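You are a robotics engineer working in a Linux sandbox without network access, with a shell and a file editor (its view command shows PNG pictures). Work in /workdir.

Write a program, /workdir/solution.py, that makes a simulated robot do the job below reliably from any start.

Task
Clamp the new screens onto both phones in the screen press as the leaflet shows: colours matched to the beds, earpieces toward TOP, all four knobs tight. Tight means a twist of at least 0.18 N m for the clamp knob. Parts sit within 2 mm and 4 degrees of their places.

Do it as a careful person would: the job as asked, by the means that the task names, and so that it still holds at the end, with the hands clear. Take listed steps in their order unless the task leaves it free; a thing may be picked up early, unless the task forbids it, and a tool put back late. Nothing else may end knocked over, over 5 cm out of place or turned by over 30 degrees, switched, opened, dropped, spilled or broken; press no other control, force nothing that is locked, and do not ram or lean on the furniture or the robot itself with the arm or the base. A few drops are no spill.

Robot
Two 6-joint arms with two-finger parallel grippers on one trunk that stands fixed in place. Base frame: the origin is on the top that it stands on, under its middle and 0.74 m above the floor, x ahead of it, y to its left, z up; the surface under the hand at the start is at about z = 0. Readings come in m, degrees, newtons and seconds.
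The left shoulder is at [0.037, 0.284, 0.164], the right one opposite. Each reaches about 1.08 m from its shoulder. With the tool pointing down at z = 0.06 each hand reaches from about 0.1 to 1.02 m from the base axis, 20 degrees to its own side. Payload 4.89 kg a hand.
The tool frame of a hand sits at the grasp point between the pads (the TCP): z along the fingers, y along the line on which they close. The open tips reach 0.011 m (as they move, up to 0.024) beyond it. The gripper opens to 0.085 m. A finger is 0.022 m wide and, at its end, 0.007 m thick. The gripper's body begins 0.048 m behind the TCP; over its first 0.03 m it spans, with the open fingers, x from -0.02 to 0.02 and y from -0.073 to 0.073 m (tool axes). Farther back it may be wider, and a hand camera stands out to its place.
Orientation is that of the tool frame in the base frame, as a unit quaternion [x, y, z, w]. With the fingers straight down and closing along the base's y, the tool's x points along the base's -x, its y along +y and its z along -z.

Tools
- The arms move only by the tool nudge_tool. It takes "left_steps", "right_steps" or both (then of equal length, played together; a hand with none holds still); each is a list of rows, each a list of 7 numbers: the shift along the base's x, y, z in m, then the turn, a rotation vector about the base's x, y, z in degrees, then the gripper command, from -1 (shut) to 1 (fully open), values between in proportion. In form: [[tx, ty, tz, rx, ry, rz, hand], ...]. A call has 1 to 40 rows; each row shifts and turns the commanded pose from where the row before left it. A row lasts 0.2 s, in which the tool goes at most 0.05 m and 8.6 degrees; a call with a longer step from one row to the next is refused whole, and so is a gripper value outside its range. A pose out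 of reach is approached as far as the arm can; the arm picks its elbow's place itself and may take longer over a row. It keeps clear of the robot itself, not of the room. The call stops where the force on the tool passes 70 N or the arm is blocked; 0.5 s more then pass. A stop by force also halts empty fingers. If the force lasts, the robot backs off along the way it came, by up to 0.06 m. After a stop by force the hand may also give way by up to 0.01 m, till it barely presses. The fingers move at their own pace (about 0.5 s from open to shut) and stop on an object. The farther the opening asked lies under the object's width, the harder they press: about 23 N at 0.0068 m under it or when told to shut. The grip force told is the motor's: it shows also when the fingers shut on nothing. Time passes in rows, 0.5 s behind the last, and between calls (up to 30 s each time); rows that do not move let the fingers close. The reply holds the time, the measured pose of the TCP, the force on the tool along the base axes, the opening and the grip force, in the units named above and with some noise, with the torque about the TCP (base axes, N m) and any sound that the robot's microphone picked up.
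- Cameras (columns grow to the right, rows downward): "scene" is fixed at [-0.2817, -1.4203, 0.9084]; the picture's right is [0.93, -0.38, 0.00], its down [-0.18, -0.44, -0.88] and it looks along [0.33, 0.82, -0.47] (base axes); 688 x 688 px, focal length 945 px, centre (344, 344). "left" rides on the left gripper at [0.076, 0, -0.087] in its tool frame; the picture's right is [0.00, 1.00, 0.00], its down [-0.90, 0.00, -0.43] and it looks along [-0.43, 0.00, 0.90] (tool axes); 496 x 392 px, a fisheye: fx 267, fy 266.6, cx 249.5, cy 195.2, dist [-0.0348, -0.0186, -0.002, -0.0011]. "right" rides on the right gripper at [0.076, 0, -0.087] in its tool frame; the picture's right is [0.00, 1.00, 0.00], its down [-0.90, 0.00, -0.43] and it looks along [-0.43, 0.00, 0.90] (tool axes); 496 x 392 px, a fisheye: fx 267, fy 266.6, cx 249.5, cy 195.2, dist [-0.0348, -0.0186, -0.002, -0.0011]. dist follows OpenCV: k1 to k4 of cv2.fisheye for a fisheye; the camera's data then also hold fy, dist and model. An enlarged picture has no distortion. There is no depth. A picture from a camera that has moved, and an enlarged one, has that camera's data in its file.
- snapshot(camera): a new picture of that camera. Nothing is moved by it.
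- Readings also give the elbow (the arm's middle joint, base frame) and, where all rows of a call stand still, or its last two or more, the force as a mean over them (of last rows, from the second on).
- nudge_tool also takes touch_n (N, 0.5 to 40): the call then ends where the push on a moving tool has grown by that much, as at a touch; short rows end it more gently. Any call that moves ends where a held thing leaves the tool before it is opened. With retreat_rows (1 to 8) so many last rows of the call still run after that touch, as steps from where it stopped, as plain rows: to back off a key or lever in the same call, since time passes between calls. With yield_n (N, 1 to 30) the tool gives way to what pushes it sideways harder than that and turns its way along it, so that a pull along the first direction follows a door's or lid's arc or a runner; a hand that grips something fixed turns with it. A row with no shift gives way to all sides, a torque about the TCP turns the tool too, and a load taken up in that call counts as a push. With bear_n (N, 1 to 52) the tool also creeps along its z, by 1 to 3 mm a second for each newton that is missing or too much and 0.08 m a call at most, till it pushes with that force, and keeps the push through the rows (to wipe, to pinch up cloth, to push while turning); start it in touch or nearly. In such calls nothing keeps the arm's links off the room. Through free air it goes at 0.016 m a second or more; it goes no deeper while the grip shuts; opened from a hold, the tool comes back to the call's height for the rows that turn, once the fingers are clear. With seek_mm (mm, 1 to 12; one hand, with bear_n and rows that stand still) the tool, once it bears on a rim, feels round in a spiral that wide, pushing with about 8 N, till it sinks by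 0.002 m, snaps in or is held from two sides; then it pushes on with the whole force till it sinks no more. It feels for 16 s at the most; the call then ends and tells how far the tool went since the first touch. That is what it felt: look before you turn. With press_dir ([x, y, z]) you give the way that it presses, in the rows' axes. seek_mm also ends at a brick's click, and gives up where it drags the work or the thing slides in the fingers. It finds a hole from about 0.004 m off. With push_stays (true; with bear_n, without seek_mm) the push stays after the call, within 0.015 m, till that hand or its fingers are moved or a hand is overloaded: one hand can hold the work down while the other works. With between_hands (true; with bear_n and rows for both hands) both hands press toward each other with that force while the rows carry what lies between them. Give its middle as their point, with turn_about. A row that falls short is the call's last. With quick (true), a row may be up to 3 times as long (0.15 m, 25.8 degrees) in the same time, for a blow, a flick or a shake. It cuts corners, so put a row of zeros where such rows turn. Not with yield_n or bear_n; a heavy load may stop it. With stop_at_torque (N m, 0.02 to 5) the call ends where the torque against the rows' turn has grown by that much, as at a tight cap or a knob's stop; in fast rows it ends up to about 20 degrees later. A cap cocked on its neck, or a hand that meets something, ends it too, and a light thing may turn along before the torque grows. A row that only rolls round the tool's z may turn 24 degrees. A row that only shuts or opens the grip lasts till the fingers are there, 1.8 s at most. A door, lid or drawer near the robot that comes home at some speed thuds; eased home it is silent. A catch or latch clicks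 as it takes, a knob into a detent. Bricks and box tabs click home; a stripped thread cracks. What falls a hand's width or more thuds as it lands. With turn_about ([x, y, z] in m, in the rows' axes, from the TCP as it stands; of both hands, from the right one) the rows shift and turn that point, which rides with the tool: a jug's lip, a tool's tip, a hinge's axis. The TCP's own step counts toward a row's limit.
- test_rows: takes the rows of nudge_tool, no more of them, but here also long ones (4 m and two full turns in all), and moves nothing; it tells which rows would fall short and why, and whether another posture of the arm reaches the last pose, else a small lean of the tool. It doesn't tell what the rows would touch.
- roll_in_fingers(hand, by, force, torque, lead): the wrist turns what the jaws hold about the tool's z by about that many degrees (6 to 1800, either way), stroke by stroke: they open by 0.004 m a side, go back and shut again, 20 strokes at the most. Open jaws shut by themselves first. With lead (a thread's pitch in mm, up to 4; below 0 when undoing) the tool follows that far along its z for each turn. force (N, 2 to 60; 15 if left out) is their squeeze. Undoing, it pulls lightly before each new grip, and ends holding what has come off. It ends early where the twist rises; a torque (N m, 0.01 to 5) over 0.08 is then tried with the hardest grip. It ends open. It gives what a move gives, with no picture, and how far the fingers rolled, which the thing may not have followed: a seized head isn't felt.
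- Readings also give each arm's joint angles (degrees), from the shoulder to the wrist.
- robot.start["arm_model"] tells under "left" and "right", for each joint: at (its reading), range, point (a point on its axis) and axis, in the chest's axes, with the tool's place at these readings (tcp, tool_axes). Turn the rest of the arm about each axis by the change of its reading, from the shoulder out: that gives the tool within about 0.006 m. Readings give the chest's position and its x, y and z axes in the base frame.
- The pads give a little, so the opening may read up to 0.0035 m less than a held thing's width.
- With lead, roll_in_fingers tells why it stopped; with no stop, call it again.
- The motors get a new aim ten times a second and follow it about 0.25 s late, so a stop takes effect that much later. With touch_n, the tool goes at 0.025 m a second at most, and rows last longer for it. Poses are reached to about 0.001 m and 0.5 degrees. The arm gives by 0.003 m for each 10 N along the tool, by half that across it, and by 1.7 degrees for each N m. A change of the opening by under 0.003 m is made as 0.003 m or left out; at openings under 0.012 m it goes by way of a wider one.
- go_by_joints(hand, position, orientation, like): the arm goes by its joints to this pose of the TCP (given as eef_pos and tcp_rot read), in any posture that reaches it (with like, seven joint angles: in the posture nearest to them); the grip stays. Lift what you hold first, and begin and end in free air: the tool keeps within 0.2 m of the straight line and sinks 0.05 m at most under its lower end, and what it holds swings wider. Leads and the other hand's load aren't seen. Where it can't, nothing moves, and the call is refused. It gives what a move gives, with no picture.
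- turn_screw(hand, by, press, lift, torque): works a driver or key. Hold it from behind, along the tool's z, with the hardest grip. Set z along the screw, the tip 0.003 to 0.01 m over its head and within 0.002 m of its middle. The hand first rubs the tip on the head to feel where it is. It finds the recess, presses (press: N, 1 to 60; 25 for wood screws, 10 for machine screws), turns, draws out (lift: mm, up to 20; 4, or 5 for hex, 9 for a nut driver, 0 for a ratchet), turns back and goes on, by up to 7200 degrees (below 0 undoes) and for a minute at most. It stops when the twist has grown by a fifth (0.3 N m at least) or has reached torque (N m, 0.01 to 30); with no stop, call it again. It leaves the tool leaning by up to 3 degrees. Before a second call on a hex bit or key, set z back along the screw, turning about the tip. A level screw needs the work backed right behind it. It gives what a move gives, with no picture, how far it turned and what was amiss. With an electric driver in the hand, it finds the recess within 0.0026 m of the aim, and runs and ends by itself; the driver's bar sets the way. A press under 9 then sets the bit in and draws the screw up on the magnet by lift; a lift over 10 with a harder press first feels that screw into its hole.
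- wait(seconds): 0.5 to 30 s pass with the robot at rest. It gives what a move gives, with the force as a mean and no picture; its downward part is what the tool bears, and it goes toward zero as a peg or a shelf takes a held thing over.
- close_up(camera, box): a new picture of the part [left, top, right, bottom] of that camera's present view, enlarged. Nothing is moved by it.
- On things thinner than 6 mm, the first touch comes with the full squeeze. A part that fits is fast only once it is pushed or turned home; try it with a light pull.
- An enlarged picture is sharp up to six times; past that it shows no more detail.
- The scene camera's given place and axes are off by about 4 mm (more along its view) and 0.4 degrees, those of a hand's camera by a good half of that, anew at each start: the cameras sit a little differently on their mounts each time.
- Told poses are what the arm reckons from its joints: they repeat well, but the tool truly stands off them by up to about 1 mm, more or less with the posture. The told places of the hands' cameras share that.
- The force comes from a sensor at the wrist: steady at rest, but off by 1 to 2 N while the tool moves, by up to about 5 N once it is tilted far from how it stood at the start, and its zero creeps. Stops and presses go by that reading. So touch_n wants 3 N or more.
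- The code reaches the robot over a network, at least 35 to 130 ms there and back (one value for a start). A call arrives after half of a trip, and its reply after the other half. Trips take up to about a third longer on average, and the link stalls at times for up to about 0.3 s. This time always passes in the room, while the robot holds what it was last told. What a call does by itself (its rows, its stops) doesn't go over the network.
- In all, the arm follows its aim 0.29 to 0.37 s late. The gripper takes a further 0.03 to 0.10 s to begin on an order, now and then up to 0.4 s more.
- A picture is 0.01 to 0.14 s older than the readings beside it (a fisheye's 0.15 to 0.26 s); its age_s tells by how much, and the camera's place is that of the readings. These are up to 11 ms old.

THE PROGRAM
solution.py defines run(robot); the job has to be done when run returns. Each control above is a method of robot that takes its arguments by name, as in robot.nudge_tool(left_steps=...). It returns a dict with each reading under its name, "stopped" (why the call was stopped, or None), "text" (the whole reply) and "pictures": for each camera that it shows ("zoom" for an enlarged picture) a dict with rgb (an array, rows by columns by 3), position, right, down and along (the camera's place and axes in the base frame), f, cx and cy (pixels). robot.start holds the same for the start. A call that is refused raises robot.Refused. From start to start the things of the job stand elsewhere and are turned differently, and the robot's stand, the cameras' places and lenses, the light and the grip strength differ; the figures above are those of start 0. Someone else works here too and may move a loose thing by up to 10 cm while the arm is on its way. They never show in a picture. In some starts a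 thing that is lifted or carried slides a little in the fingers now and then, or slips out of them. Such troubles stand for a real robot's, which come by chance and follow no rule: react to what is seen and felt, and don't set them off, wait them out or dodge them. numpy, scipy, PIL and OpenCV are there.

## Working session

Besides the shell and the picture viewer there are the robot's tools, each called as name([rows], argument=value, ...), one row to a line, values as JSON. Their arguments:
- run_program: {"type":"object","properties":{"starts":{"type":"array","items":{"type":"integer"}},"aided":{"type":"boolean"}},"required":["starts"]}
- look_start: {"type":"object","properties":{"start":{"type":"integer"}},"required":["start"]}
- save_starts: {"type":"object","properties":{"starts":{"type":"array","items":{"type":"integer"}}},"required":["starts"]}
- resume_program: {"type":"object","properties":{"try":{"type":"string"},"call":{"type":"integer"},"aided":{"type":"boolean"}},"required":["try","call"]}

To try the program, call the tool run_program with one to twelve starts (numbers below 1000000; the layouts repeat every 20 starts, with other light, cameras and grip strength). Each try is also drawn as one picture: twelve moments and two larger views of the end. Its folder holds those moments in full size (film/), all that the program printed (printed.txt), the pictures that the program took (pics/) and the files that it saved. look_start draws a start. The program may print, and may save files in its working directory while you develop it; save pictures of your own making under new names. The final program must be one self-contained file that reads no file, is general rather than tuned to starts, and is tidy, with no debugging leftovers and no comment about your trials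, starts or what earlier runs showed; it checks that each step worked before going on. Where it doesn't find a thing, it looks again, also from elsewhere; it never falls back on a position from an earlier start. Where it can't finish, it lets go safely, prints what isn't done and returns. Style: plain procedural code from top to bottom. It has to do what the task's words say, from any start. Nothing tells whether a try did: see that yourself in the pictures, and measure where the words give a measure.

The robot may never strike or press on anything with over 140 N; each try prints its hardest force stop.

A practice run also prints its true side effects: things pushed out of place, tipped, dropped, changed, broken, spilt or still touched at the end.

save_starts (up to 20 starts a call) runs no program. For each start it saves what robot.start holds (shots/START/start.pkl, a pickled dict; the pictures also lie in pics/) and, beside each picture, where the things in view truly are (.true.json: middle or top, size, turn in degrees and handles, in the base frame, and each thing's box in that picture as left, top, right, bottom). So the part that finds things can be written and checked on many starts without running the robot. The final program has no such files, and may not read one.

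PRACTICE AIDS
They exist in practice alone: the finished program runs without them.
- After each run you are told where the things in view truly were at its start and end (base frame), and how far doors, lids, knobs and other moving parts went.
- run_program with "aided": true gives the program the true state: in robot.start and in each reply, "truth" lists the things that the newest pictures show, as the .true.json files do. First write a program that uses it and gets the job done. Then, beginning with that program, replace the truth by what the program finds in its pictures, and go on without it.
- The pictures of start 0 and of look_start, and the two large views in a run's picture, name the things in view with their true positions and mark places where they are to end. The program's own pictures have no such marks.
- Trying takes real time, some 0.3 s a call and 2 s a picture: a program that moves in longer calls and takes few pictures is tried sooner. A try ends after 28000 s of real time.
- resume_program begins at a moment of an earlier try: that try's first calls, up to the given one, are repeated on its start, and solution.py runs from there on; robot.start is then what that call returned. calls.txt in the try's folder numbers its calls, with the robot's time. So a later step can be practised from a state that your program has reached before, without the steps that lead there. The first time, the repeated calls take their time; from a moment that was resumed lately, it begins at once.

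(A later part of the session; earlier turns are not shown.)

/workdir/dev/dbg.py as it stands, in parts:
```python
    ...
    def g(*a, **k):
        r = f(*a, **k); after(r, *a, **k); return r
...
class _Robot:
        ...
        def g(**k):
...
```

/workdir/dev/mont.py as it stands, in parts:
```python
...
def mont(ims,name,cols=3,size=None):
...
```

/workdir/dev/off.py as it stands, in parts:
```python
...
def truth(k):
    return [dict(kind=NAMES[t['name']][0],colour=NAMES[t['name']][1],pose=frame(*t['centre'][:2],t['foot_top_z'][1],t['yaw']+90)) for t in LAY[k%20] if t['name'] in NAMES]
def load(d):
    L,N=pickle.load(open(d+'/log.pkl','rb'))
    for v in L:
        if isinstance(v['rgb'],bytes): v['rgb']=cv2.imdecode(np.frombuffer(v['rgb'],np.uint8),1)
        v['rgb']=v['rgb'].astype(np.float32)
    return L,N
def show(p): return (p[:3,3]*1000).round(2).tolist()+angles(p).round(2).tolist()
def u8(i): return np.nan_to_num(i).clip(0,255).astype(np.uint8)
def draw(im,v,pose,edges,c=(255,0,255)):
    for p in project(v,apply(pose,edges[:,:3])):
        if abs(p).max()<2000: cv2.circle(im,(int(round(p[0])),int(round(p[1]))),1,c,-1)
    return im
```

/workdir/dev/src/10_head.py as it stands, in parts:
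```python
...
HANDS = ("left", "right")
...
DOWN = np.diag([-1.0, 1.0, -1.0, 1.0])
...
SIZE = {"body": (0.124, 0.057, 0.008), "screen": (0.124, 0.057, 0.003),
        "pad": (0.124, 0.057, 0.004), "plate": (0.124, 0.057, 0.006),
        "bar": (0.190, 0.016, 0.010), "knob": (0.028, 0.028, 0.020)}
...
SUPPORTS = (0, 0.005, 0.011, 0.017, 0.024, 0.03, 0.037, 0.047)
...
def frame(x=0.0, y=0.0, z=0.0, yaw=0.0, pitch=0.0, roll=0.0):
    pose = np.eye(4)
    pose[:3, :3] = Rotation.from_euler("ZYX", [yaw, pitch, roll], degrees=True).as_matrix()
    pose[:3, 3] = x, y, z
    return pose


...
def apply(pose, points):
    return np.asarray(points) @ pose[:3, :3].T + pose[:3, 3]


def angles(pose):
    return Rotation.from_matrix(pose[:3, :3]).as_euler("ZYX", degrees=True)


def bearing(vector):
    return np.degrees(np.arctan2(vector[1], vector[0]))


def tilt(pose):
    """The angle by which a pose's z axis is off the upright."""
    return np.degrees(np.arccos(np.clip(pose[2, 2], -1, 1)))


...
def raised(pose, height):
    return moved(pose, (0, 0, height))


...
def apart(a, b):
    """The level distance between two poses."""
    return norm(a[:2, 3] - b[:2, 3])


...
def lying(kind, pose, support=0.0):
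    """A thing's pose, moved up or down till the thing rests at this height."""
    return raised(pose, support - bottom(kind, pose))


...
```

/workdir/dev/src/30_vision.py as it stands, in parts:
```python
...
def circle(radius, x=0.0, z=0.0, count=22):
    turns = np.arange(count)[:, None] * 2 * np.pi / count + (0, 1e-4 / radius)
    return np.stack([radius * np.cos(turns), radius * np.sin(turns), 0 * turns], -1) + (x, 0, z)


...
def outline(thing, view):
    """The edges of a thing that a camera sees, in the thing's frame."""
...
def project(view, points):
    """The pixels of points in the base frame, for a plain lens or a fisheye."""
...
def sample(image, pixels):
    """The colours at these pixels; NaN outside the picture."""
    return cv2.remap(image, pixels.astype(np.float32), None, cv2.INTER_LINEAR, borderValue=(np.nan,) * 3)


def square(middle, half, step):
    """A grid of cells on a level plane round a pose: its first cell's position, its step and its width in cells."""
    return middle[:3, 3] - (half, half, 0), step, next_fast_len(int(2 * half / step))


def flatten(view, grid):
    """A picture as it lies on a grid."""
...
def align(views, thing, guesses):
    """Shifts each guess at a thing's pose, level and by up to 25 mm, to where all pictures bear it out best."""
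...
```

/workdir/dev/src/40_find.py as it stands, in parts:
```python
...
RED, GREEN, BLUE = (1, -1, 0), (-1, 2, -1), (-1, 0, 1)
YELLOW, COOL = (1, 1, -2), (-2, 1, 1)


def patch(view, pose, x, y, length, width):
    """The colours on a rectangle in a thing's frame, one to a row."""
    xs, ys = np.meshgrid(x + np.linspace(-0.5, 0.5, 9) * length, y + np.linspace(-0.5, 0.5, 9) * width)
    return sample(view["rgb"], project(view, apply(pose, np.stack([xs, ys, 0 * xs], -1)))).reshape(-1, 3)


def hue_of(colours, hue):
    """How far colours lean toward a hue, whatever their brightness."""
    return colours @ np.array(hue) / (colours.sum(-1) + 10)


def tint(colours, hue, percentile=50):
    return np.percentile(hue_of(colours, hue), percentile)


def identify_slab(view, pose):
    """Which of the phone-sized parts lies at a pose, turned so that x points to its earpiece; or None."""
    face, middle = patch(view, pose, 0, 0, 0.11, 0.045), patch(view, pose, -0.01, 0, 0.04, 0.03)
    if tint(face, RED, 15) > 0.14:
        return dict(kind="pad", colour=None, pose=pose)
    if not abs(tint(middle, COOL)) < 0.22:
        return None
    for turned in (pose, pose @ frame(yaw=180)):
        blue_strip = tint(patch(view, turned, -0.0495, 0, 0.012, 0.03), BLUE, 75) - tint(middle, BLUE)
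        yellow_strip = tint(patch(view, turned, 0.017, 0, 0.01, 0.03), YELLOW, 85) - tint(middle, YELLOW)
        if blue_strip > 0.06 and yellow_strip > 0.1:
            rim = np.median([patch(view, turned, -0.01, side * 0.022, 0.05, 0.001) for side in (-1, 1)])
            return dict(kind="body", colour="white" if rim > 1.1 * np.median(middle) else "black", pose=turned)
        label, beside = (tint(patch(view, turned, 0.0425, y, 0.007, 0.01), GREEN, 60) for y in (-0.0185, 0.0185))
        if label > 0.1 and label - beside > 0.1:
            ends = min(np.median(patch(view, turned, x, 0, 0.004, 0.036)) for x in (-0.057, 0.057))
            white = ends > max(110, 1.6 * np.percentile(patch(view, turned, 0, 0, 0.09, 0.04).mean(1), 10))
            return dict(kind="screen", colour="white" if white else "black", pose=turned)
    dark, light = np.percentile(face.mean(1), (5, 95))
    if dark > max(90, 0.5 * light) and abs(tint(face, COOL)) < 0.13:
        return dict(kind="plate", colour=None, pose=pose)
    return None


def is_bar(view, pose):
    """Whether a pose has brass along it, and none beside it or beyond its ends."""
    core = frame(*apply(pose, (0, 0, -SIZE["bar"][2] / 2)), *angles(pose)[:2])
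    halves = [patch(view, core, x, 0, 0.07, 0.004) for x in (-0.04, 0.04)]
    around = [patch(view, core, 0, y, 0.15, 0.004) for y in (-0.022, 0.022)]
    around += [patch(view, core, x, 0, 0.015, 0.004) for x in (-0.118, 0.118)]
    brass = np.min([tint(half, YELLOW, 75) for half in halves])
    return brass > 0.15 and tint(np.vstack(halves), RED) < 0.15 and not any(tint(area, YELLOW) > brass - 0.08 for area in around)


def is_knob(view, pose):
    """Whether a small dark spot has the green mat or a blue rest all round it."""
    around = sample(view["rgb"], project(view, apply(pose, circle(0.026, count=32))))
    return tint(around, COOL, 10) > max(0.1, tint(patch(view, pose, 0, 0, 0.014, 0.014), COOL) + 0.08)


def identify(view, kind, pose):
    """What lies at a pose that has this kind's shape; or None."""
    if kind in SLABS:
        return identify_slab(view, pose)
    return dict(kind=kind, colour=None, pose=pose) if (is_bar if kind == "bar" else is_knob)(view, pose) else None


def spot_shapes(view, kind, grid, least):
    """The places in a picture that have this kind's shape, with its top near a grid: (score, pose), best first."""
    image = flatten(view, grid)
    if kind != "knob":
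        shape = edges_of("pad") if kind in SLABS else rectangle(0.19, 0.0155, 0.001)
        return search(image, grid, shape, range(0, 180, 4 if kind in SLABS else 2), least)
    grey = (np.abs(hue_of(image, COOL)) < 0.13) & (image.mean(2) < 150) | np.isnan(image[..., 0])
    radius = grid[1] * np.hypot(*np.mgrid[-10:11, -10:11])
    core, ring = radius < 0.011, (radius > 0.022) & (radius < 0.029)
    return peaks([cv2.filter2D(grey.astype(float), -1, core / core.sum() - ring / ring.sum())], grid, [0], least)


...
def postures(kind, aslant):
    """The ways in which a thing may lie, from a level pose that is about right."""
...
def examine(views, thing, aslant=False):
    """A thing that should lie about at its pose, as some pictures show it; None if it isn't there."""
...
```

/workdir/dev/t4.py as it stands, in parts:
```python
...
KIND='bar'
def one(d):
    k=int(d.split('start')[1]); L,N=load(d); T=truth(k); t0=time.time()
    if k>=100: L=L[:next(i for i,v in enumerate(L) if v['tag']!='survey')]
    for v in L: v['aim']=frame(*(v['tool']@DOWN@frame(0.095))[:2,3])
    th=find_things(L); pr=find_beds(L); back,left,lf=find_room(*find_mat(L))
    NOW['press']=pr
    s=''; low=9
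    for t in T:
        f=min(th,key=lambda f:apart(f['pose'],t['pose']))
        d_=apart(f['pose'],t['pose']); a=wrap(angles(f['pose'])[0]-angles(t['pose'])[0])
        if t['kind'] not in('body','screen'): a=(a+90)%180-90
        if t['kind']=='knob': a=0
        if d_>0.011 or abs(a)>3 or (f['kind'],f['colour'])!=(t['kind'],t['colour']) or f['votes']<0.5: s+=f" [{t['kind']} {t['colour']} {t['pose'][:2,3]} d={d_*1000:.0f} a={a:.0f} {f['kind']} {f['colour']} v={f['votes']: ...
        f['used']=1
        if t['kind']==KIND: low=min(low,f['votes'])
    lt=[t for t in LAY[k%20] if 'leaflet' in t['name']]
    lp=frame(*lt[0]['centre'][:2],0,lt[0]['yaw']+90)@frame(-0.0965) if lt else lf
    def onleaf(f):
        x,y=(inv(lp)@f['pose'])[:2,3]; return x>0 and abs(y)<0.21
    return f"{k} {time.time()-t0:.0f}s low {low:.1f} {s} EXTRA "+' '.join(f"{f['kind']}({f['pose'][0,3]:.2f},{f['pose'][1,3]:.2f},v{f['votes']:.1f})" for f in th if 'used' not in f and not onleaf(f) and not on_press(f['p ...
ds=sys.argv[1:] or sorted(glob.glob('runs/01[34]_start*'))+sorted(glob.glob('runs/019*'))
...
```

View /workdir/pics/m12.png

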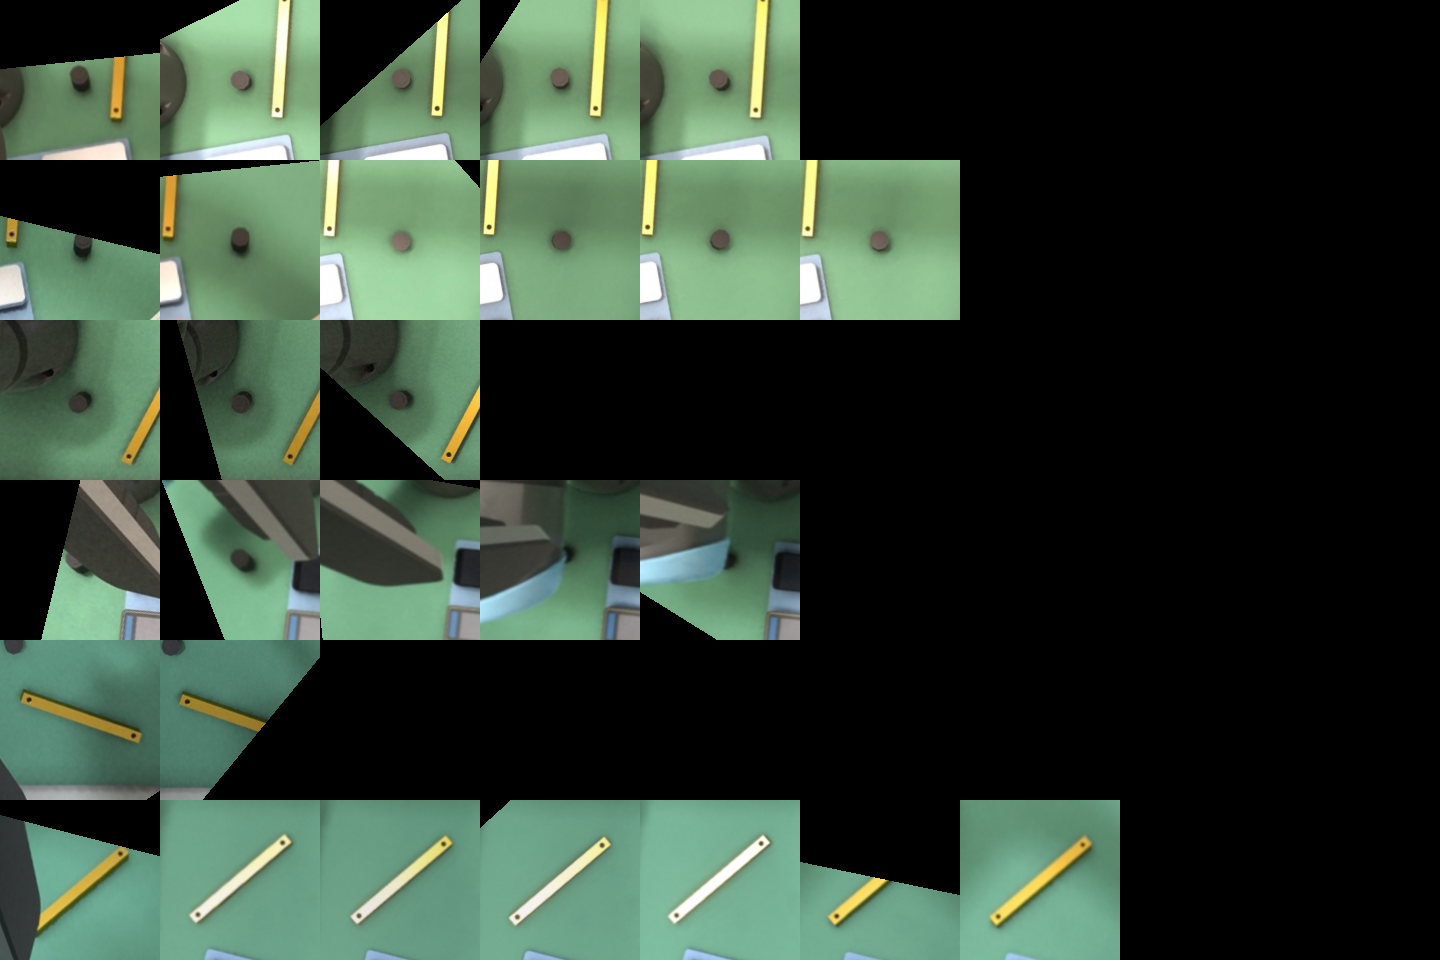

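```bash
cd /workdir; cat > dev/t13.py <<'E'
from off import *
rows=[]
for d in sorted(glob.glob('runs/01[349]_start*')):
    k=int(d.split('start')[1]); L,N=load(d); T=truth(k)
    if k>=100: L=L[:next(i for i,v in enumerate(L) if v['tag']!='survey')]
    for h in HANDS:
        V=[v for v in L if v['hand']==h]
        px=np.vstack([v['rgb'][::6,::6].reshape(-1,3) for v in V]); g=px[(hue_of(px,GREEN)>0.135)&(px.mean(1)>45)]
        mat=np.median(g/g[:,1:2],0)
        def col(kind,s,colour=None):
            c=np.vstack([patch(v,t['pose'],0,0,s,s) for v in V for t in T if t['kind']==kind and t['colour']==colour]); c=c[np.isfinite(c[:,0])&(c.max(1)<245)]
            return np.median(c/(c[:,1:2]+1),0) if len(c) else np.full(3,np.nan)
        rows.append([k,mat[0],mat[2],*col('knob',0.01)[::2],*col('plate',0.03)[::2],*col('pad',0.03)[::2]])
r=np.array(rows); print(r[::3].round(2))
print('median',np.nanmedian(r,0))
for n,i in (('knob',3),('plate',5)):
    print(n,np.nanstd(np.log(r[:,i:i+2]),0),np.nanstd(np.log(r[:,i:i+2]/r[:,1:3]),0))
E
python3 dev/t13.py
```

```text
[[ 20.     0.65   0.82   0.93   0.97   0.98   0.99   2.16   0.75]
 [ 21.     0.69   0.81   1.03   0.96   1.02   0.98   2.23   0.75]
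 [ 23.     0.75   0.76   1.13   0.9    1.13   0.93   2.51   0.7 ]
 [ 24.     0.65   0.86   0.98   1.03   0.98   1.02   2.1    0.81]
 [ 26.     0.67   0.83   1.     0.99   1.01   1.     2.25   0.77]
 [ 27.     0.67   0.8    1.     0.94   1.01   0.95   2.2    0.74]
 [ 29.     0.66   0.83   0.99   1.     1.     1.01   2.2    0.78]
 [ 30.     0.69   0.82   1.03   0.97   1.03   0.96   2.22   0.76]
 [ 32.     0.69   0.77   1.05   0.92   1.03   0.97   2.21   0.72]
 [ 33.     0.65   0.88   0.99   1.08   0.99   1.03   2.12   0.83]
 [ 35.     0.64   0.86   0.97   1.04   0.98   1.03   2.14   0.81]
 [ 36.     0.64   0.86   0.97   1.04   0.98   1.01   2.08   0.8 ]
 [ 38.     0.71   0.78   1.07   0.94   1.05   0.94   2.32   0.73]
 [ 39.     0.68   0.83   1.     0.98   0.99   0.98   2.1    0.76]
 [103.     0.68   0.78   1.03   0.93   1.02   0.94   2.23   0.71]
 [106.     0.66   0.84   0.99   1.01   0.98   0.99   2.08   0.78]]
median [31.5    0.666  0.821  0.999  0.982  1.002  0.99   2.165  0.765]
knob [0.051 0.047] [0.012 0.011]
plate [0.039 0.036] [0.014 0.015]
```

```bash
cd /workdir; python3 - <<'E'
p='dev/src/40_find.py'; s=open(p).read()
old=s[s.index('def is_bar'):s.index('def identify(view')]
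new='''def is_bar(view, pose):
    """Whether brass or its glare runs along a pose, and stands out from what is beside it and beyond its ends."""
    core = frame(*apply(pose, (0, 0, -SIZE["bar"][2] / 2)), *angles(pose)[:2])
    halves = [patch(view, core, x, 0, 0.07, 0.004) for x in (-0.04, 0.04)]
    around = [patch(view, core, 0, y, 0.15, 0.004) for y in (-0.022, 0.022)]
    around += [patch(view, core, x, 0, 0.006, 0.004) for x in (-0.109, 0.109)]
    brass, light = np.min([(tint(half, YELLOW, 75), np.median(half)) for half in halves], 0)
    if brass > 0.2:
        return tint(np.vstack(halves), RED) < 0.15 and all(tint(area, YELLOW) < 0.7 * brass for area in around)
    return light > 200 and all(np.median(area) < light - 30 for area in around)


def is_knob(view, pose):
    """Whether a spot has the green mat or a blue rest all round it."""
    return tint(sample(view["rgb"], project(view, apply(pose, circle(0.026, count=32)))), COOL, 10) > 0.1


'''
s=s.replace(old,new)
s=s.replace('''grey = (np.abs(hue_of(image, COOL)) < 0.13) & (image.mean(2) < 150) | np.isnan(image[..., 0])''','''grey = ~((hue_of(image, COOL) > 0.1) | (image.mean(2) > 170))''')
s=s.replace('''YELLOW, COOL = (1, 1, -2), (-2, 1, 1)
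''','''YELLOW, COOL = (1, 1, -2), (-2, 1, 1)
MAT_COLOUR = np.array([0.667, 1, 0.83])
''')
s=s.replace('''def identify_slab(''','''def is_mat(colours):
    return (hue_of(colours, GREEN) > 0.135) & (colours.mean(-1) > 45)


def white_balance(views):
    """The gains for red, green and blue that take a camera's cast out of the mat's colour."""
    colours = np.vstack([view["rgb"][is_mat(view["rgb"])] for view in views])
    return np.float32(MAT_COLOUR / np.median(colours / colours[:, 1:2], 0)) if len(colours) else np.ones(3, np.float32)


def balanced(view, gains):
    return dict(view, rgb=np.minimum(view["rgb"] * gains, 255 * gains.min()))


def identify_slab(''')
s=s.replace('''        image = flatten(view, grid)
        green = (hue_of(image, GREEN) > 0.135) & (image.mean(2) > 45)
        mat = mat | cv2.morphologyEx(green.astype(np.uint8), cv2.MORPH_OPEN, np.ones((4, 4)))
''','''        mat = mat | cv2.morphologyEx(is_mat(flatten(view, grid)).astype(np.uint8), cv2.MORPH_OPEN, np.ones((4, 4)))
''')
open(p,'w').write(s)
p='dev/off.py'; s=open(p).read()
s+='''
def load_b(d):
    L,N=load(d)
    g={h:white_balance([v for v in L if v['hand']==h and v['tag'] in('survey','_run','run')][:8] or L) for h in HANDS}
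    return [balanced(v,g[v['hand']]) for v in L],N
'''
s=s.replace("apply(pose,edges[:,:3])","apply(pose,edges[:,0])")
open(p,'w').write(s)
p='dev/t4.py'; s=open(p).read()
s=s.replace("L,N=load(d)","L,N=load_b(d)").replace("if t['kind']==KIND: low=min(low,f['votes'])","low[t['kind']]=min(low.get(t['kind'],99),round(float(f['votes']),1))").replace("low=9","low={}").replace("{low:.1f}","{list(dict(sorted(low.items())).values())}").replace("f['votes']<0.5","0").replace("f['votes']>0.6","f['votes']>0.4")
open(p,'w').write(s)
E
time python3 dev/t4.py | cut -c1-300
```

```text
20 8s low [4.1, 5.7, 1.8, 6.7, 5.9, 3.5]  EXTRA bar(0.63,-0.48,v0.6) bar(0.21,-0.47,v0.5) bar(0.55,-0.48,v0.5) | leaf [12.  9.  0.  0.] 0.754 0.746
21 8s low [1.5, 4.7, 2.5, 6.5, 6.2, 3.4]  EXTRA bar(0.20,-0.48,v1.0) bar(0.30,-0.47,v0.5) bar(0.42,-0.47,v0.5) | leaf [8. 8. 0. 0.] 0.750 0.750
22 8s low [2.1, 7.4, 2.7, 9.3, 5.9, 3.2]  EXTRA  | leaf [6. 7. 0. 1.] 0.750 0.646
23 8s low [2.1, 2.0, 5.2, 8.7, 6.3, 2.3]  EXTRA  | leaf [5. 3. 0. 0.] 0.650 0.594
24 8s low [2.1, 5.0, 4.5, 7.2, 5.7, 3.9]  EXTRA screen(0.35,-0.73,v0.9) bar(0.53,-0.53,v0.5) plate(0.24,-0.17,v0.5) | leaf [4. 3. 0. 1.] 0.698 0.702
25 7s low [3.1, 4.2, 2.4, 7.3, 5.7, 3.5]  EXTRA screen(0.34,-0.73,v0.6) plate(0.75,0.34,v0.5) | leaf [ 7.  4.  0. -0.] 0.702 0.698
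26 8s low [1.7, 4.6, 2.0, 6.4, 5.4, 3.6]  EXTRA bar(0.46,-0.48,v0.5) bar(0.26,-0.48,v0.5) bar(0.36,-0.48,v0.5) plate(0.27,-0.13,v0.5) | leaf [8. 6. 0. 0.] 0.754 0.750
27 8s low [2.9, 4.3, 2.8, 8.8, 5.7, 3.3]  EXTRA knob(0.15,-0.33,v8.0) bar(0.46,-0.58,v0.6) bar(0.23,-0.58,v0.6) | leaf [10. -2.  0. -1.] 0.754 0.650
28 8s low [2.3, 5.8, 1.9, 7.2, 6.1, 4.5]  EXTRA  | leaf [0. 0. 0. 0.] 0.754 0.758
29 7s low [4.2, 5.8, 5.7, 9.8, 6.6, 1.6]  EXTRA body(0.19,0.13,v0.4) | leaf [3. 0. 0. 0.] 0.698 0.594
30 6s low [0.4, 3.9, 3.0, 7.3, 5.0, 4.2]  EXTRA knob(0.50,-0.21,v0.5) | leaf [7. 5. 0. 0.] 0.742 0.738
31 7s low [0.8, 4.5, 3.0, 6.5, 4.6, 2.9]  EXTRA  | leaf [6. 4. 0. 0.] 0.746 0.742
32 7s low [0.5, 3.8, 0.6, 8.5, 5.3, 2.1]  EXTRA  | leaf [ 3.  8.  0. -0.] 0.598 0.642
33 7s low [0.4, 4.3, 4.0, 7.1, 4.2, 4.1]  EXTRA  | leaf [ 9.  5.  0. -0.] 0.750 0.738
34 7s low [1.8, 6.5, 3.0, 7.3, 5.1, 3.9]  EXTRA  | leaf [6. 2. 0. 0.] 0.746 0.742
35 8s low [0.4, 6.3, 2.0, 6.5, 4.7, 2.8]  EXTRA  | leaf [8. 2. 0. 0.] 0.746 0.746
36 7s low [1.8, 5.2, 1.0, 6.7, 4.3, 2.9]  EXTRA  | leaf [ 7.  3.  0. -0.] 0.750 0.746
37 8s low [2.4, 5.6, 2.0, 6.1, 4.6, 3.0]  EXTRA  | leaf [9. 6. 0. 0.] 0.746 0.738
38 7s low [0.9, 6.2, 5.0, 8.8, 5.6, 3.7]  EXTRA  | leaf [ 7.  2.  0. -0.] 0.698 0.690
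39 7s low [1.0, 3.2, 3.0, 6.3, 3.2, 1.9]  EXTRA knob(0.46,0.46,v0.6) knob(0.43,0.30,v0.5) | leaf [6. 3. 0. 1.] 0.742 0.546
101 8s low [0.9, 5.7, 4.0, 6.5, 4.6, 2.0]  EXTRA  | leaf [7. 0. 0. 0.] 0.746 0.750
103 8s low [1.5, 2.5, 5.0, 6.1, 2.9, 1.0]  EXTRA  | leaf [5. 7. 0. 0.] 0.650 0.594
106 8s low [0.5, 6.1, 3.0, 7.0, 4.8, 2.9]  EXTRA  | leaf [8. 2. 0. 1.] 0.746 0.742
112 7s low [0.5, 3.4, 0.9, 8.6, 5.2, 1.9]  EXTRA  | leaf [ 7.  8.  0. -0.] 0.606 0.646
real	1m40.265s
user	3m1.027s
sys	0m5.925s
```

```bash
cd /workdir; python3 - <<'E'
p='dev/src/40_find.py'; s=open(p).read()
s=s.replace("patch(view, core, x, 0, 0.006, 0.004) for x in (-0.109, 0.109)","patch(view, core, x, 0, 0.006, 0.024) for x in (-0.109, 0.109)")
s=s.replace("all(tint(area, YELLOW) < 0.7 * brass for area in around)","all(tint(area, YELLOW, 80) < 0.6 * brass for area in around)")
open(p,'w').write(s)
E
cat > dev/t14.py <<'E'
from off import *
ims=[]
for d in ('014_start30','014_start33','019_start106','019_start112','013_start21'):
    k=int(d.split('start')[1]); L,N=load_b('runs/'+d)
    if k>=100: L=L[:16]
    for v in L: v['aim']=frame(*(v['tool']@DOWN@frame(0.095))[:2,3])
    S=[]
    for i,v in enumerate(L):
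        S+=[(i,s,p,bool(is_bar(v,p))) for s,p in spot_shapes(v,'bar',square(raised(v['aim'],0.01),0.36,0.003),0.5)]
    T=[t for t in truth(k) if t['kind']=='bar']
    for t in T: print(d,t['pose'][:2,3],[(i,round(float(s),2),b) for i,s,p,b in S if apart(p,t['pose'])<0.015])
    print('   false',[(i,round(float(s),2),p[:2,3].round(2).tolist()) for i,s,p,b in S if b and all(apart(p,t['pose'])>0.1 for t in T)])
E
python3 dev/t14.py | cut -c1-300
```

```text
014_start30 [0.157 0.544] [(0, 0.63, False), (2, 0.71, False), (3, 0.79, True)]
014_start30 [ 0.518 -0.29 ] [(8, 0.8, True), (9, 0.82, True), (10, 0.83, True), (11, 0.78, False), (14, 0.8, True), (15, 0.75, True)]
   false [(4, 0.54, [0.53, 0.11]), (8, 0.66, [0.21, -0.16]), (10, 0.76, [0.62, -0.04]), (10, 0.68, [0.63, -0.04]), (11, 0.67, [0.21, -0.17])]
014_start33 [0.585 0.514] [(1, 0.79, False), (2, 0.82, True), (3, 0.67, False)]
014_start33 [ 0.532 -0.244] [(6, 0.84, True), (8, 0.78, True), (9, 0.83, True), (10, 0.84, True), (11, 0.8, True), (14, 0.72, True), (15, 0.84, True)]
   false []
019_start106 [0.185 0.517] [(3, 0.62, False), (4, 0.85, True), (5, 0.85, False), (7, 0.85, False)]
019_start106 [ 0.381 -0.249] [(1, 0.89, True), (8, 0.9, True), (9, 0.91, True), (11, 0.9, True), (12, 0.91, True), (13, 0.91, True), (14, 0.9, True), (15, 0.9, True)]
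   false []
019_start112 [0.256 0.526] [(4, 0.83, True), (5, 0.82, True), (6, 0.66, False), (7, 0.8, True)]
019_start112 [ 0.219 -0.469] [(12, 0.81, False), (14, 0.81, False), (15, 0.86, True)]
   false [(0, 0.71, [0.25, -0.09]), (0, 0.68, [0.27, 0.18]), (0, 0.66, [0.22, -0.09]), (0, 0.5, [0.25, -0.17]), (3, 0.7, [0.25, -0.09]), (3, 0.68, [0.27, 0.18]), (3, 0.64, [0.24, 0.18]), (8, 0.71, [0.26, -0.09]), (8, 0.67, [0.21, -0.09]), (12, 0.77, [0.49, -0.18]), (12, 0.68, [0.5, -0.18])]
013_start21 [0.236 0.556] [(0, 0.82, True), (1, 0.84, True), (3, 0.86, True)]
013_start21 [ 0.539 -0.34 ] [(9, 0.77, False), (10, 0.84, True), (11, 0.83, True), (12, 0.84, True), (13, 0.85, True), (14, 0.69, False), (16, 0.69, True), (16, 0.66, False)]
   false [(9, 0.7, [0.37, -0.47]), (9, 0.7, [0.36, -0.47]), (9, 0.7, [0.41, -0.47])]
```

```bash
cd /workdir; python3 - <<'E'
p='dev/src/40_find.py'; s=open(p).read()
s=s.replace("return light > 200 and all(np.median(area) < light - 30 for area in around)","return light > 200 and all(tint(area, COOL, 20) > 0.1 for area in around)")
open(p,'w').write(s)
E
cat > dev/t15.py <<'E'
from off import *
ims=[]
for d,pt,ids in (('014_start30',(0.157,0.544),(0,2)),('014_start33',(0.585,0.514),(1,3)),('019_start106',(0.185,0.517),(5,7)),('019_start112',(0.219,-0.469),(12,14)),('013_start21',(0.37,-0.47),(9,)),('013_start21',(0.539,-0.34),(9,))):
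    k=int(d.split('start')[1]); L,N=load_b('runs/'+d)
    for i in ids: ims.append(u8(flatten(L[i],square(frame(*pt,0.01),0.15,0.001))))
mont(ims,'m12',5)
E
python3 dev/t15.py
```

```text
(no output)
```

View /workdir/pics/m12.png

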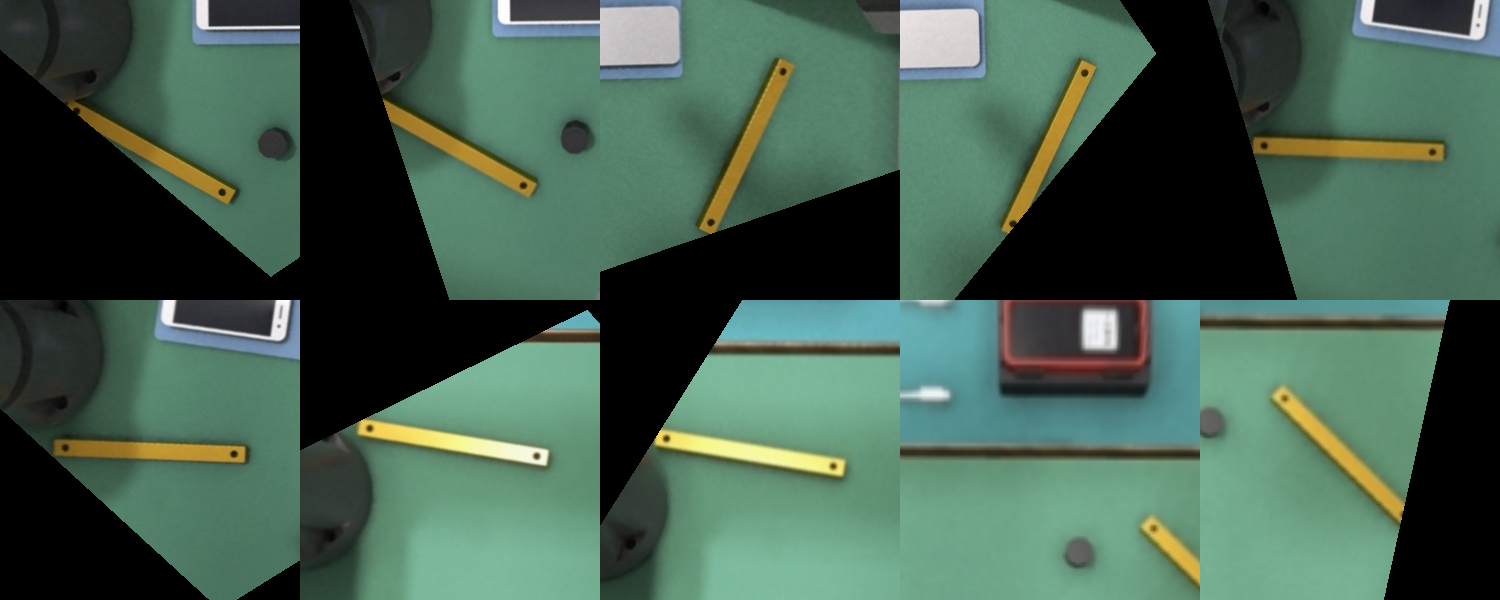

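```bash
cd /workdir; python3 - <<'E'
p='dev/src/40_find.py'; s=open(p).read()
old=s[s.index('    brass, light = np.min'):s.index('def is_knob')]
new='''    brass, red, light = np.min([(tint(half, YELLOW, 75), np.median(half[:, 0]), np.median(half)) for half in halves], 0)
    if brass > 0.2 and red > 110 and tint(np.vstack(halves), RED) < 0.15:
        return not any(tint(area, YELLOW, 80) > 0.6 * brass for area in around)
    return light > 200 and all(tint(area, COOL, 20) > 0.1 for area in around)


'''
s=s.replace(old,new)
open(p,'w').write(s)
E
python3 dev/t4.py | cut -c1-200 | sed 's/| leaf.*//' | awk '{printf "%s;  ", $0} NR%2==0 {print ""}'
cat > dev/t16.py <<'E'
from off import *
import off
from multiprocessing import Pool
_adj=adjust
def adjust(*a):
    r=_adj(*a); SH.append(round(float(r[1]/(r[1]+r[2])),2)); return r
off.adjust=adjust
def one(a):
    global SH
    d,ids,kind,colour,asl=a; L,N=load_b('runs/'+d); V=[L[i] for i in ids]; SH=[]
    p=V[0]['points']; c=p[4]; x=p[7]-p[1]
    exp=frame(*c,bearing(x)); t0=time.time()
    th=dict(kind=kind,colour=colour,pose=exp); s=examine(V,th,asl)
    ims=[]
    for v in V:
        im=u8(v['rgb']).copy()
        if s: draw(im,v,s['pose'],outline(s,v))
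        ims.append(im)
    return f"{d} {ids} {kind} exp {np.round(show(exp),0)} -> {s and np.round(show(s['pose']),1)} {s and round(tilt(s['pose']))} {SH} {time.time()-t0:.1f}s",ims
cases=[('019_start112',[57],'screen','white',0),('019_start112',[123],'screen','white',0),('019_start112',[181],'bar',None,0),('019_start112',[182],'bar',None,0),('019_start106',[67],'bar',None,0),('019_start106',[103],'bar',None,0),('019_start103',[60],'screen','black',1),('019_start103',[61],'screen','black',1),('021_start106',[22,23,24],'knob',None,0),('021_start106',[23],'knob',None,0)]
ims=[]
with Pool(2) as p:
    for s,i in p.imap(one,cases): print(s); ims+=i
mont(ims,'m16',4,400)
E
python3 dev/t16.py
```

```text
20 9s low [4.1, 5.7, 1.8, 6.7, 5.9, 3.5]  EXTRA  ;  21 9s low [1.5, 4.7, 2.5, 6.5, 6.2, 3.4]  EXTRA  ;  
22 8s low [2.1, 7.4, 2.7, 9.3, 5.9, 3.2]  EXTRA  ;  23 8s low [2.1, 2.0, 5.2, 8.7, 6.3, 2.3]  EXTRA  ;  
24 8s low [2.7, 5.0, 4.5, 7.2, 5.7, 3.9]  EXTRA screen(0.35,-0.73,v0.9) plate(0.24,-0.17,v0.5) ;  25 9s low [3.1, 4.2, 2.4, 7.3, 5.7, 3.5]  EXTRA screen(0.34,-0.73,v0.6) plate(0.75,0.34,v0.5) ;  
26 8s low [1.7, 4.6, 2.0, 6.4, 5.4, 3.6]  EXTRA plate(0.27,-0.13,v0.5) ;  27 7s low [3.5, 4.3, 2.8, 8.8, 5.7, 3.3]  EXTRA knob(0.15,-0.33,v8.0) ;  
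28 8s low [2.3, 5.8, 1.9, 7.2, 6.1, 4.5]  EXTRA  ;  29 8s low [4.2, 5.8, 5.7, 9.8, 6.6, 1.6]  EXTRA body(0.19,0.13,v0.4) ;  
30 7s low [0.8, 3.9, 3.0, 7.3, 5.0, 4.2]  EXTRA knob(0.50,-0.21,v0.5) ;  31 7s low [0.8, 4.5, 3.0, 6.5, 4.6, 2.9]  EXTRA  ;  
32 6s low [1.4, 3.8, 0.6, 8.5, 5.3, 2.1]  EXTRA  ;  33 7s low [1.0, 4.3, 4.0, 7.1, 4.2, 4.1]  EXTRA  ;  
34 7s low [2.1, 6.5, 3.0, 7.3, 5.1, 3.9]  EXTRA  ;  35 7s low [0.4, 6.3, 2.0, 6.5, 4.7, 2.8]  EXTRA  ;  
36 8s low [2.2, 5.2, 1.0, 6.7, 4.3, 2.9]  EXTRA  ;  37 8s low [2.4, 5.6, 2.0, 6.1, 4.6, 3.0]  EXTRA  ;  
38 8s low [0.9, 6.2, 5.0, 8.8, 5.6, 3.7]  EXTRA  ;  39 7s low [1.0, 3.2, 3.0, 6.3, 3.2, 1.9]  EXTRA knob(0.46,0.46,v0.6) knob(0.43,0.30,v0.5) ;  
101 8s low [1.2, 5.7, 4.0, 6.5, 4.6, 2.0]  EXTRA  ;  103 7s low [1.5, 2.5, 5.0, 6.1, 2.9, 1.0]  EXTRA  ;  
106 7s low [1.6, 6.1, 3.0, 7.0, 4.8, 2.9]  EXTRA  ;  112 7s low [1.0, 3.4, 0.9, 8.6, 5.2, 1.9]  EXTRA  ;  
019_start112 [57] screen exp [126. 284.  16.   8.   0.   0.] -> [121.3 283.7  13.9   8.1  -0.3  -0.4] 0 [0.9, 0.9, 0.9, 0.9, 0.9, 0.9] 0.5s
019_start112 [123] screen exp [218.  81.  27.  -0.   0.   0.] -> None None [0.79, 0.79, 0.79, 0.79, 0.79, 0.79] 0.4s
019_start112 [181] bar exp [ 220. -469.   10.    9.    0.    0.] -> [ 219.4 -469.6   10.1    9.2   -0.8    0.2] 1 [0.99, 0.99, 0.69, 0.64, 0.61, 0.65] 0.5s
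019_start112 [182] bar exp [ 219. -470.   10.    9.    0.    0.] -> None None [0.86, 0.85, 0.71, 0.69, 0.71, 0.59] 0.5s
019_start106 [67] bar exp [368. 181.  47.  -0.   0.   0.] -> [368.4 180.7  47.    0.1  -0.5  -0.1] 0 [0.76, 0.67, 0.55, 0.61, 0.64, 0.63] 0.6s
019_start106 [103] bar exp [157. 194.  10.   0.   0.   0.] -> [150.7 188.5   5.2  -0.8  -2.7  89.7] 90 [0.34, 1.0, 0.98, 0.65, 0.49, 1.0] 0.4s
019_start103 [60] screen exp [ 160. -320.   16.  -12.    0.    0.] -> [ 157.  -321.2   11.7  -13.2   -0.4   20.3] 20 [0.44, 0.96, 0.94, 0.84, 0.94, 0.93] 1.4s
019_start103 [61] screen exp [ 157. -319.   10.  -14.    0.    0.] -> [ 156.8 -321.2   13.2  -13.1   -1.    20.8] 21 [0.8, 1.0, 1.0, 1.0, 0.8, 0.84] 1.7s
021_start106 [22, 23, 24] knob exp [ 355. -355.   20.    0.    0.    0.] -> None None [0.31, 0.42, 0.31, 0.35, 0.36, 0.47] 2.1s
021_start106 [23] knob exp [ 355. -355.   20.    0.    0.    0.] -> None None [0.23, 0.3, 0.46, 0.33, 0.32, 0.41] 0.8s
```

View /workdir/pics/m16.png

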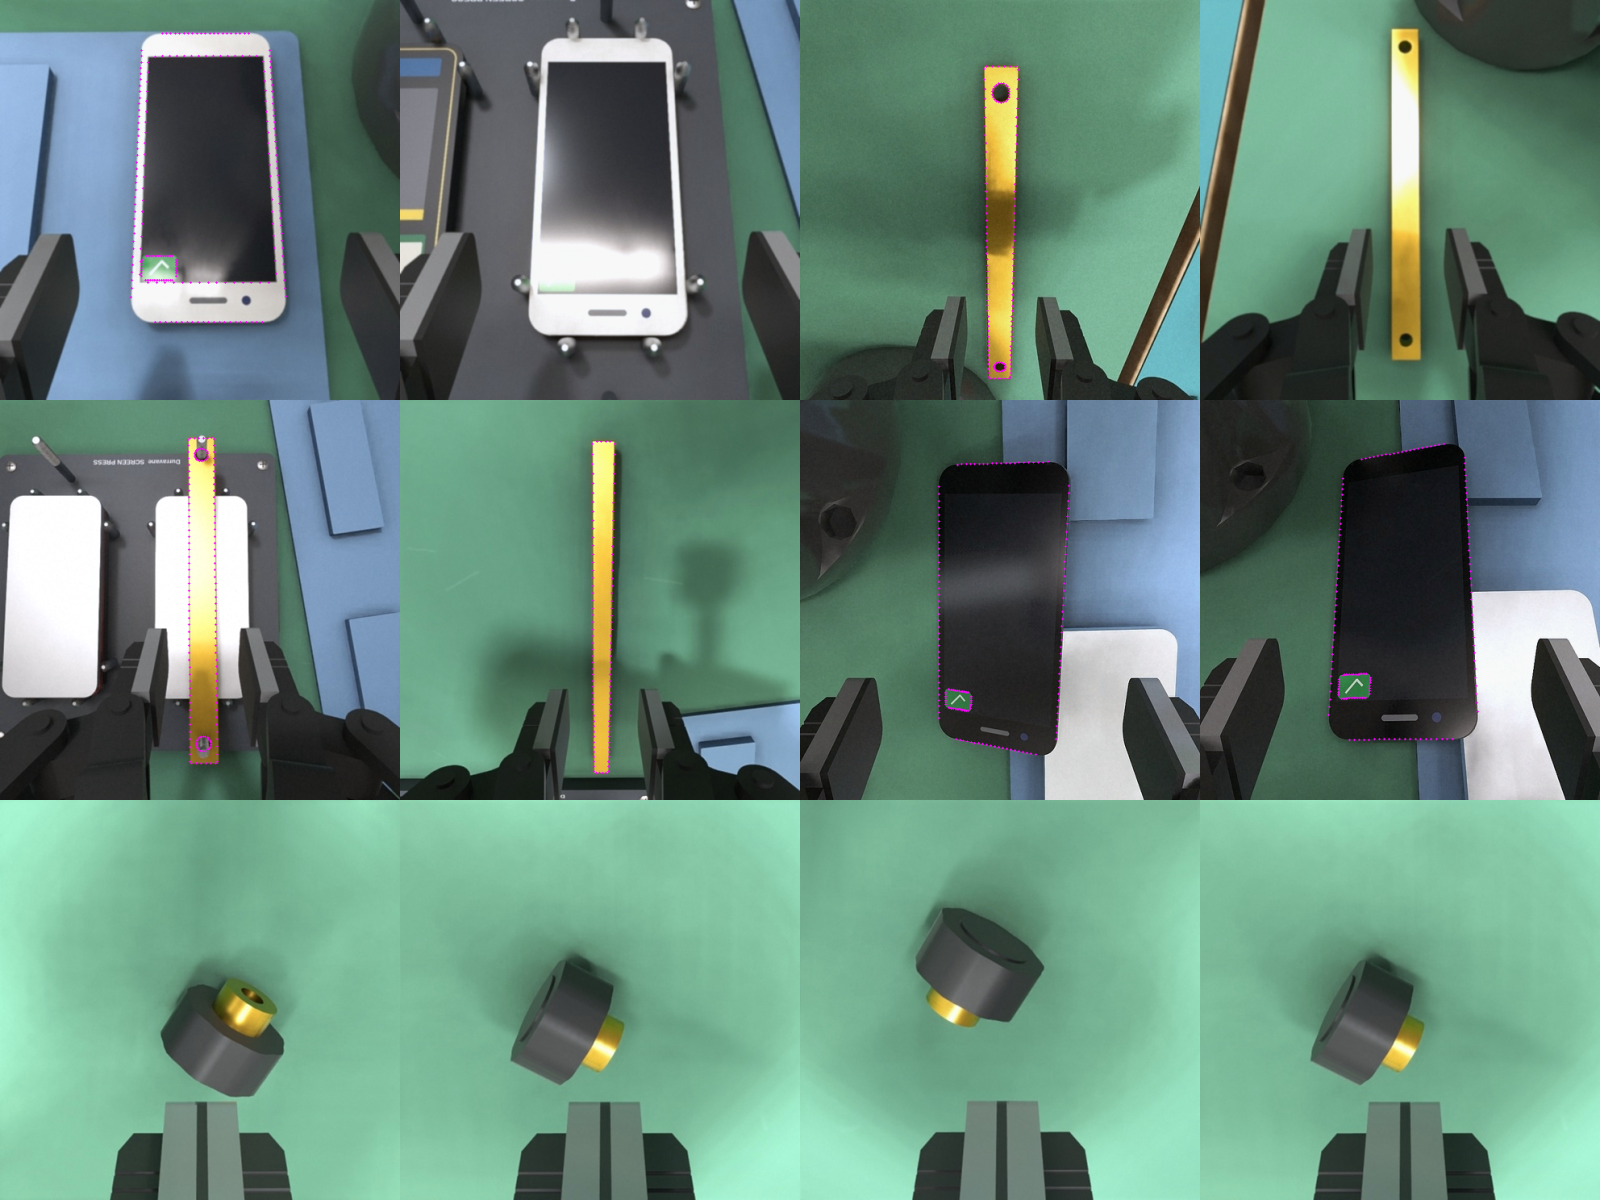

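```bash
cd /workdir; cat > dev/t17.py <<'E'
from off import *
import off
L,N=load_b('runs/021_start106'); V=[L[i] for i in (22,23,24)]
th=dict(kind='knob',colour=None,pose=frame(0.355,-0.355,0.02))
level=th['pose']
G=[lying('knob',level@p,s) for p in postures('knob',0) for s in SUPPORTS]
A=sorted(align(V,th,G),key=lambda a:-a[0])
for s,p in A[:6]: print(round(s,2),np.round(show(p),1),round(tilt(p)))
ims=[]
for s,p in A[:1]:
    for v in V: ims.append(draw(u8(v['rgb']).copy(),v,p,outline(dict(th,pose=p),v)))
mont(ims,'m17',3)
E
python3 dev/t17.py
```

```text
14.91 [ 359.5 -358.    18.6  165.    46.     0. ] 46
14.26 [ 364.  -359.5   20.     0.     0.     0. ] 0
13.9 [ 365.5 -361.     5.   180.     0.   180. ] 180
13.71 [ 359.5 -358.    18.6  180.    46.     0. ] 46
13.71 [ 362.5 -364.    18.6 -120.    46.     0. ] 46
13.7 [ 359.5 -356.5   18.6  150.    46.     0. ] 46
```

View /workdir/pics/m17.png

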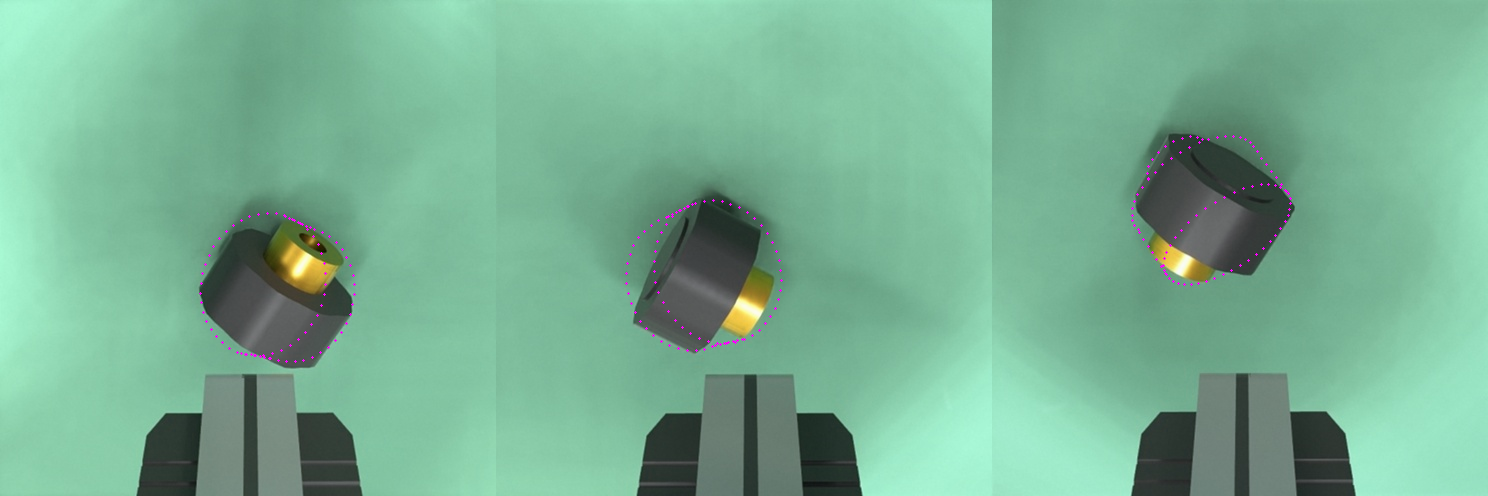

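```bash
cd /workdir; cat > dev/t17.py <<'E'
from off import *
import off
L,N=load_b('runs/021_start106'); V=[L[i] for i in (22,23,24)]
th=dict(kind='knob',colour=None,pose=frame(0.355,-0.355,0.02))
level=th['pose']
G=[lying('knob',level@frame(yaw=y,pitch=87),0) for y in range(0,360,15)]
ims=[]
for W in [V]+[[v] for v in V]:
    A=sorted(align(W,th,G),key=lambda a:-a[0])
    for s,p in A[:2]: print(round(s,2),np.round(show(p),1),round(tilt(p)))
    p=A[0][1]
    for v in W: ims.append(draw(u8(v['rgb']).copy(),v,p,outline(dict(th,pose=p),v)))
mont(ims,'m17',3)
E
python3 dev/t17.py
```

```text
12.46 [ 364.  -368.5   14.3  -90.    87.    -0. ] 87
12.17 [ 364.  -353.5   14.3   90.    87.    -0. ] 87
4.67 [ 364.  -353.5   14.3   90.    87.    -0. ] 87
4.42 [ 361.  -352.    14.3  120.    87.     0. ] 87
3.97 [ 364.  -355.    14.3   90.    87.    -0. ] 87
3.5 [ 355.  -358.    14.3  180.    87.     0. ] 87
4.91 [ 365.5 -368.5   14.3  -90.    87.    -0. ] 87
4.01 [ 364.  -353.5   14.3   90.    87.    -0. ] 87
```

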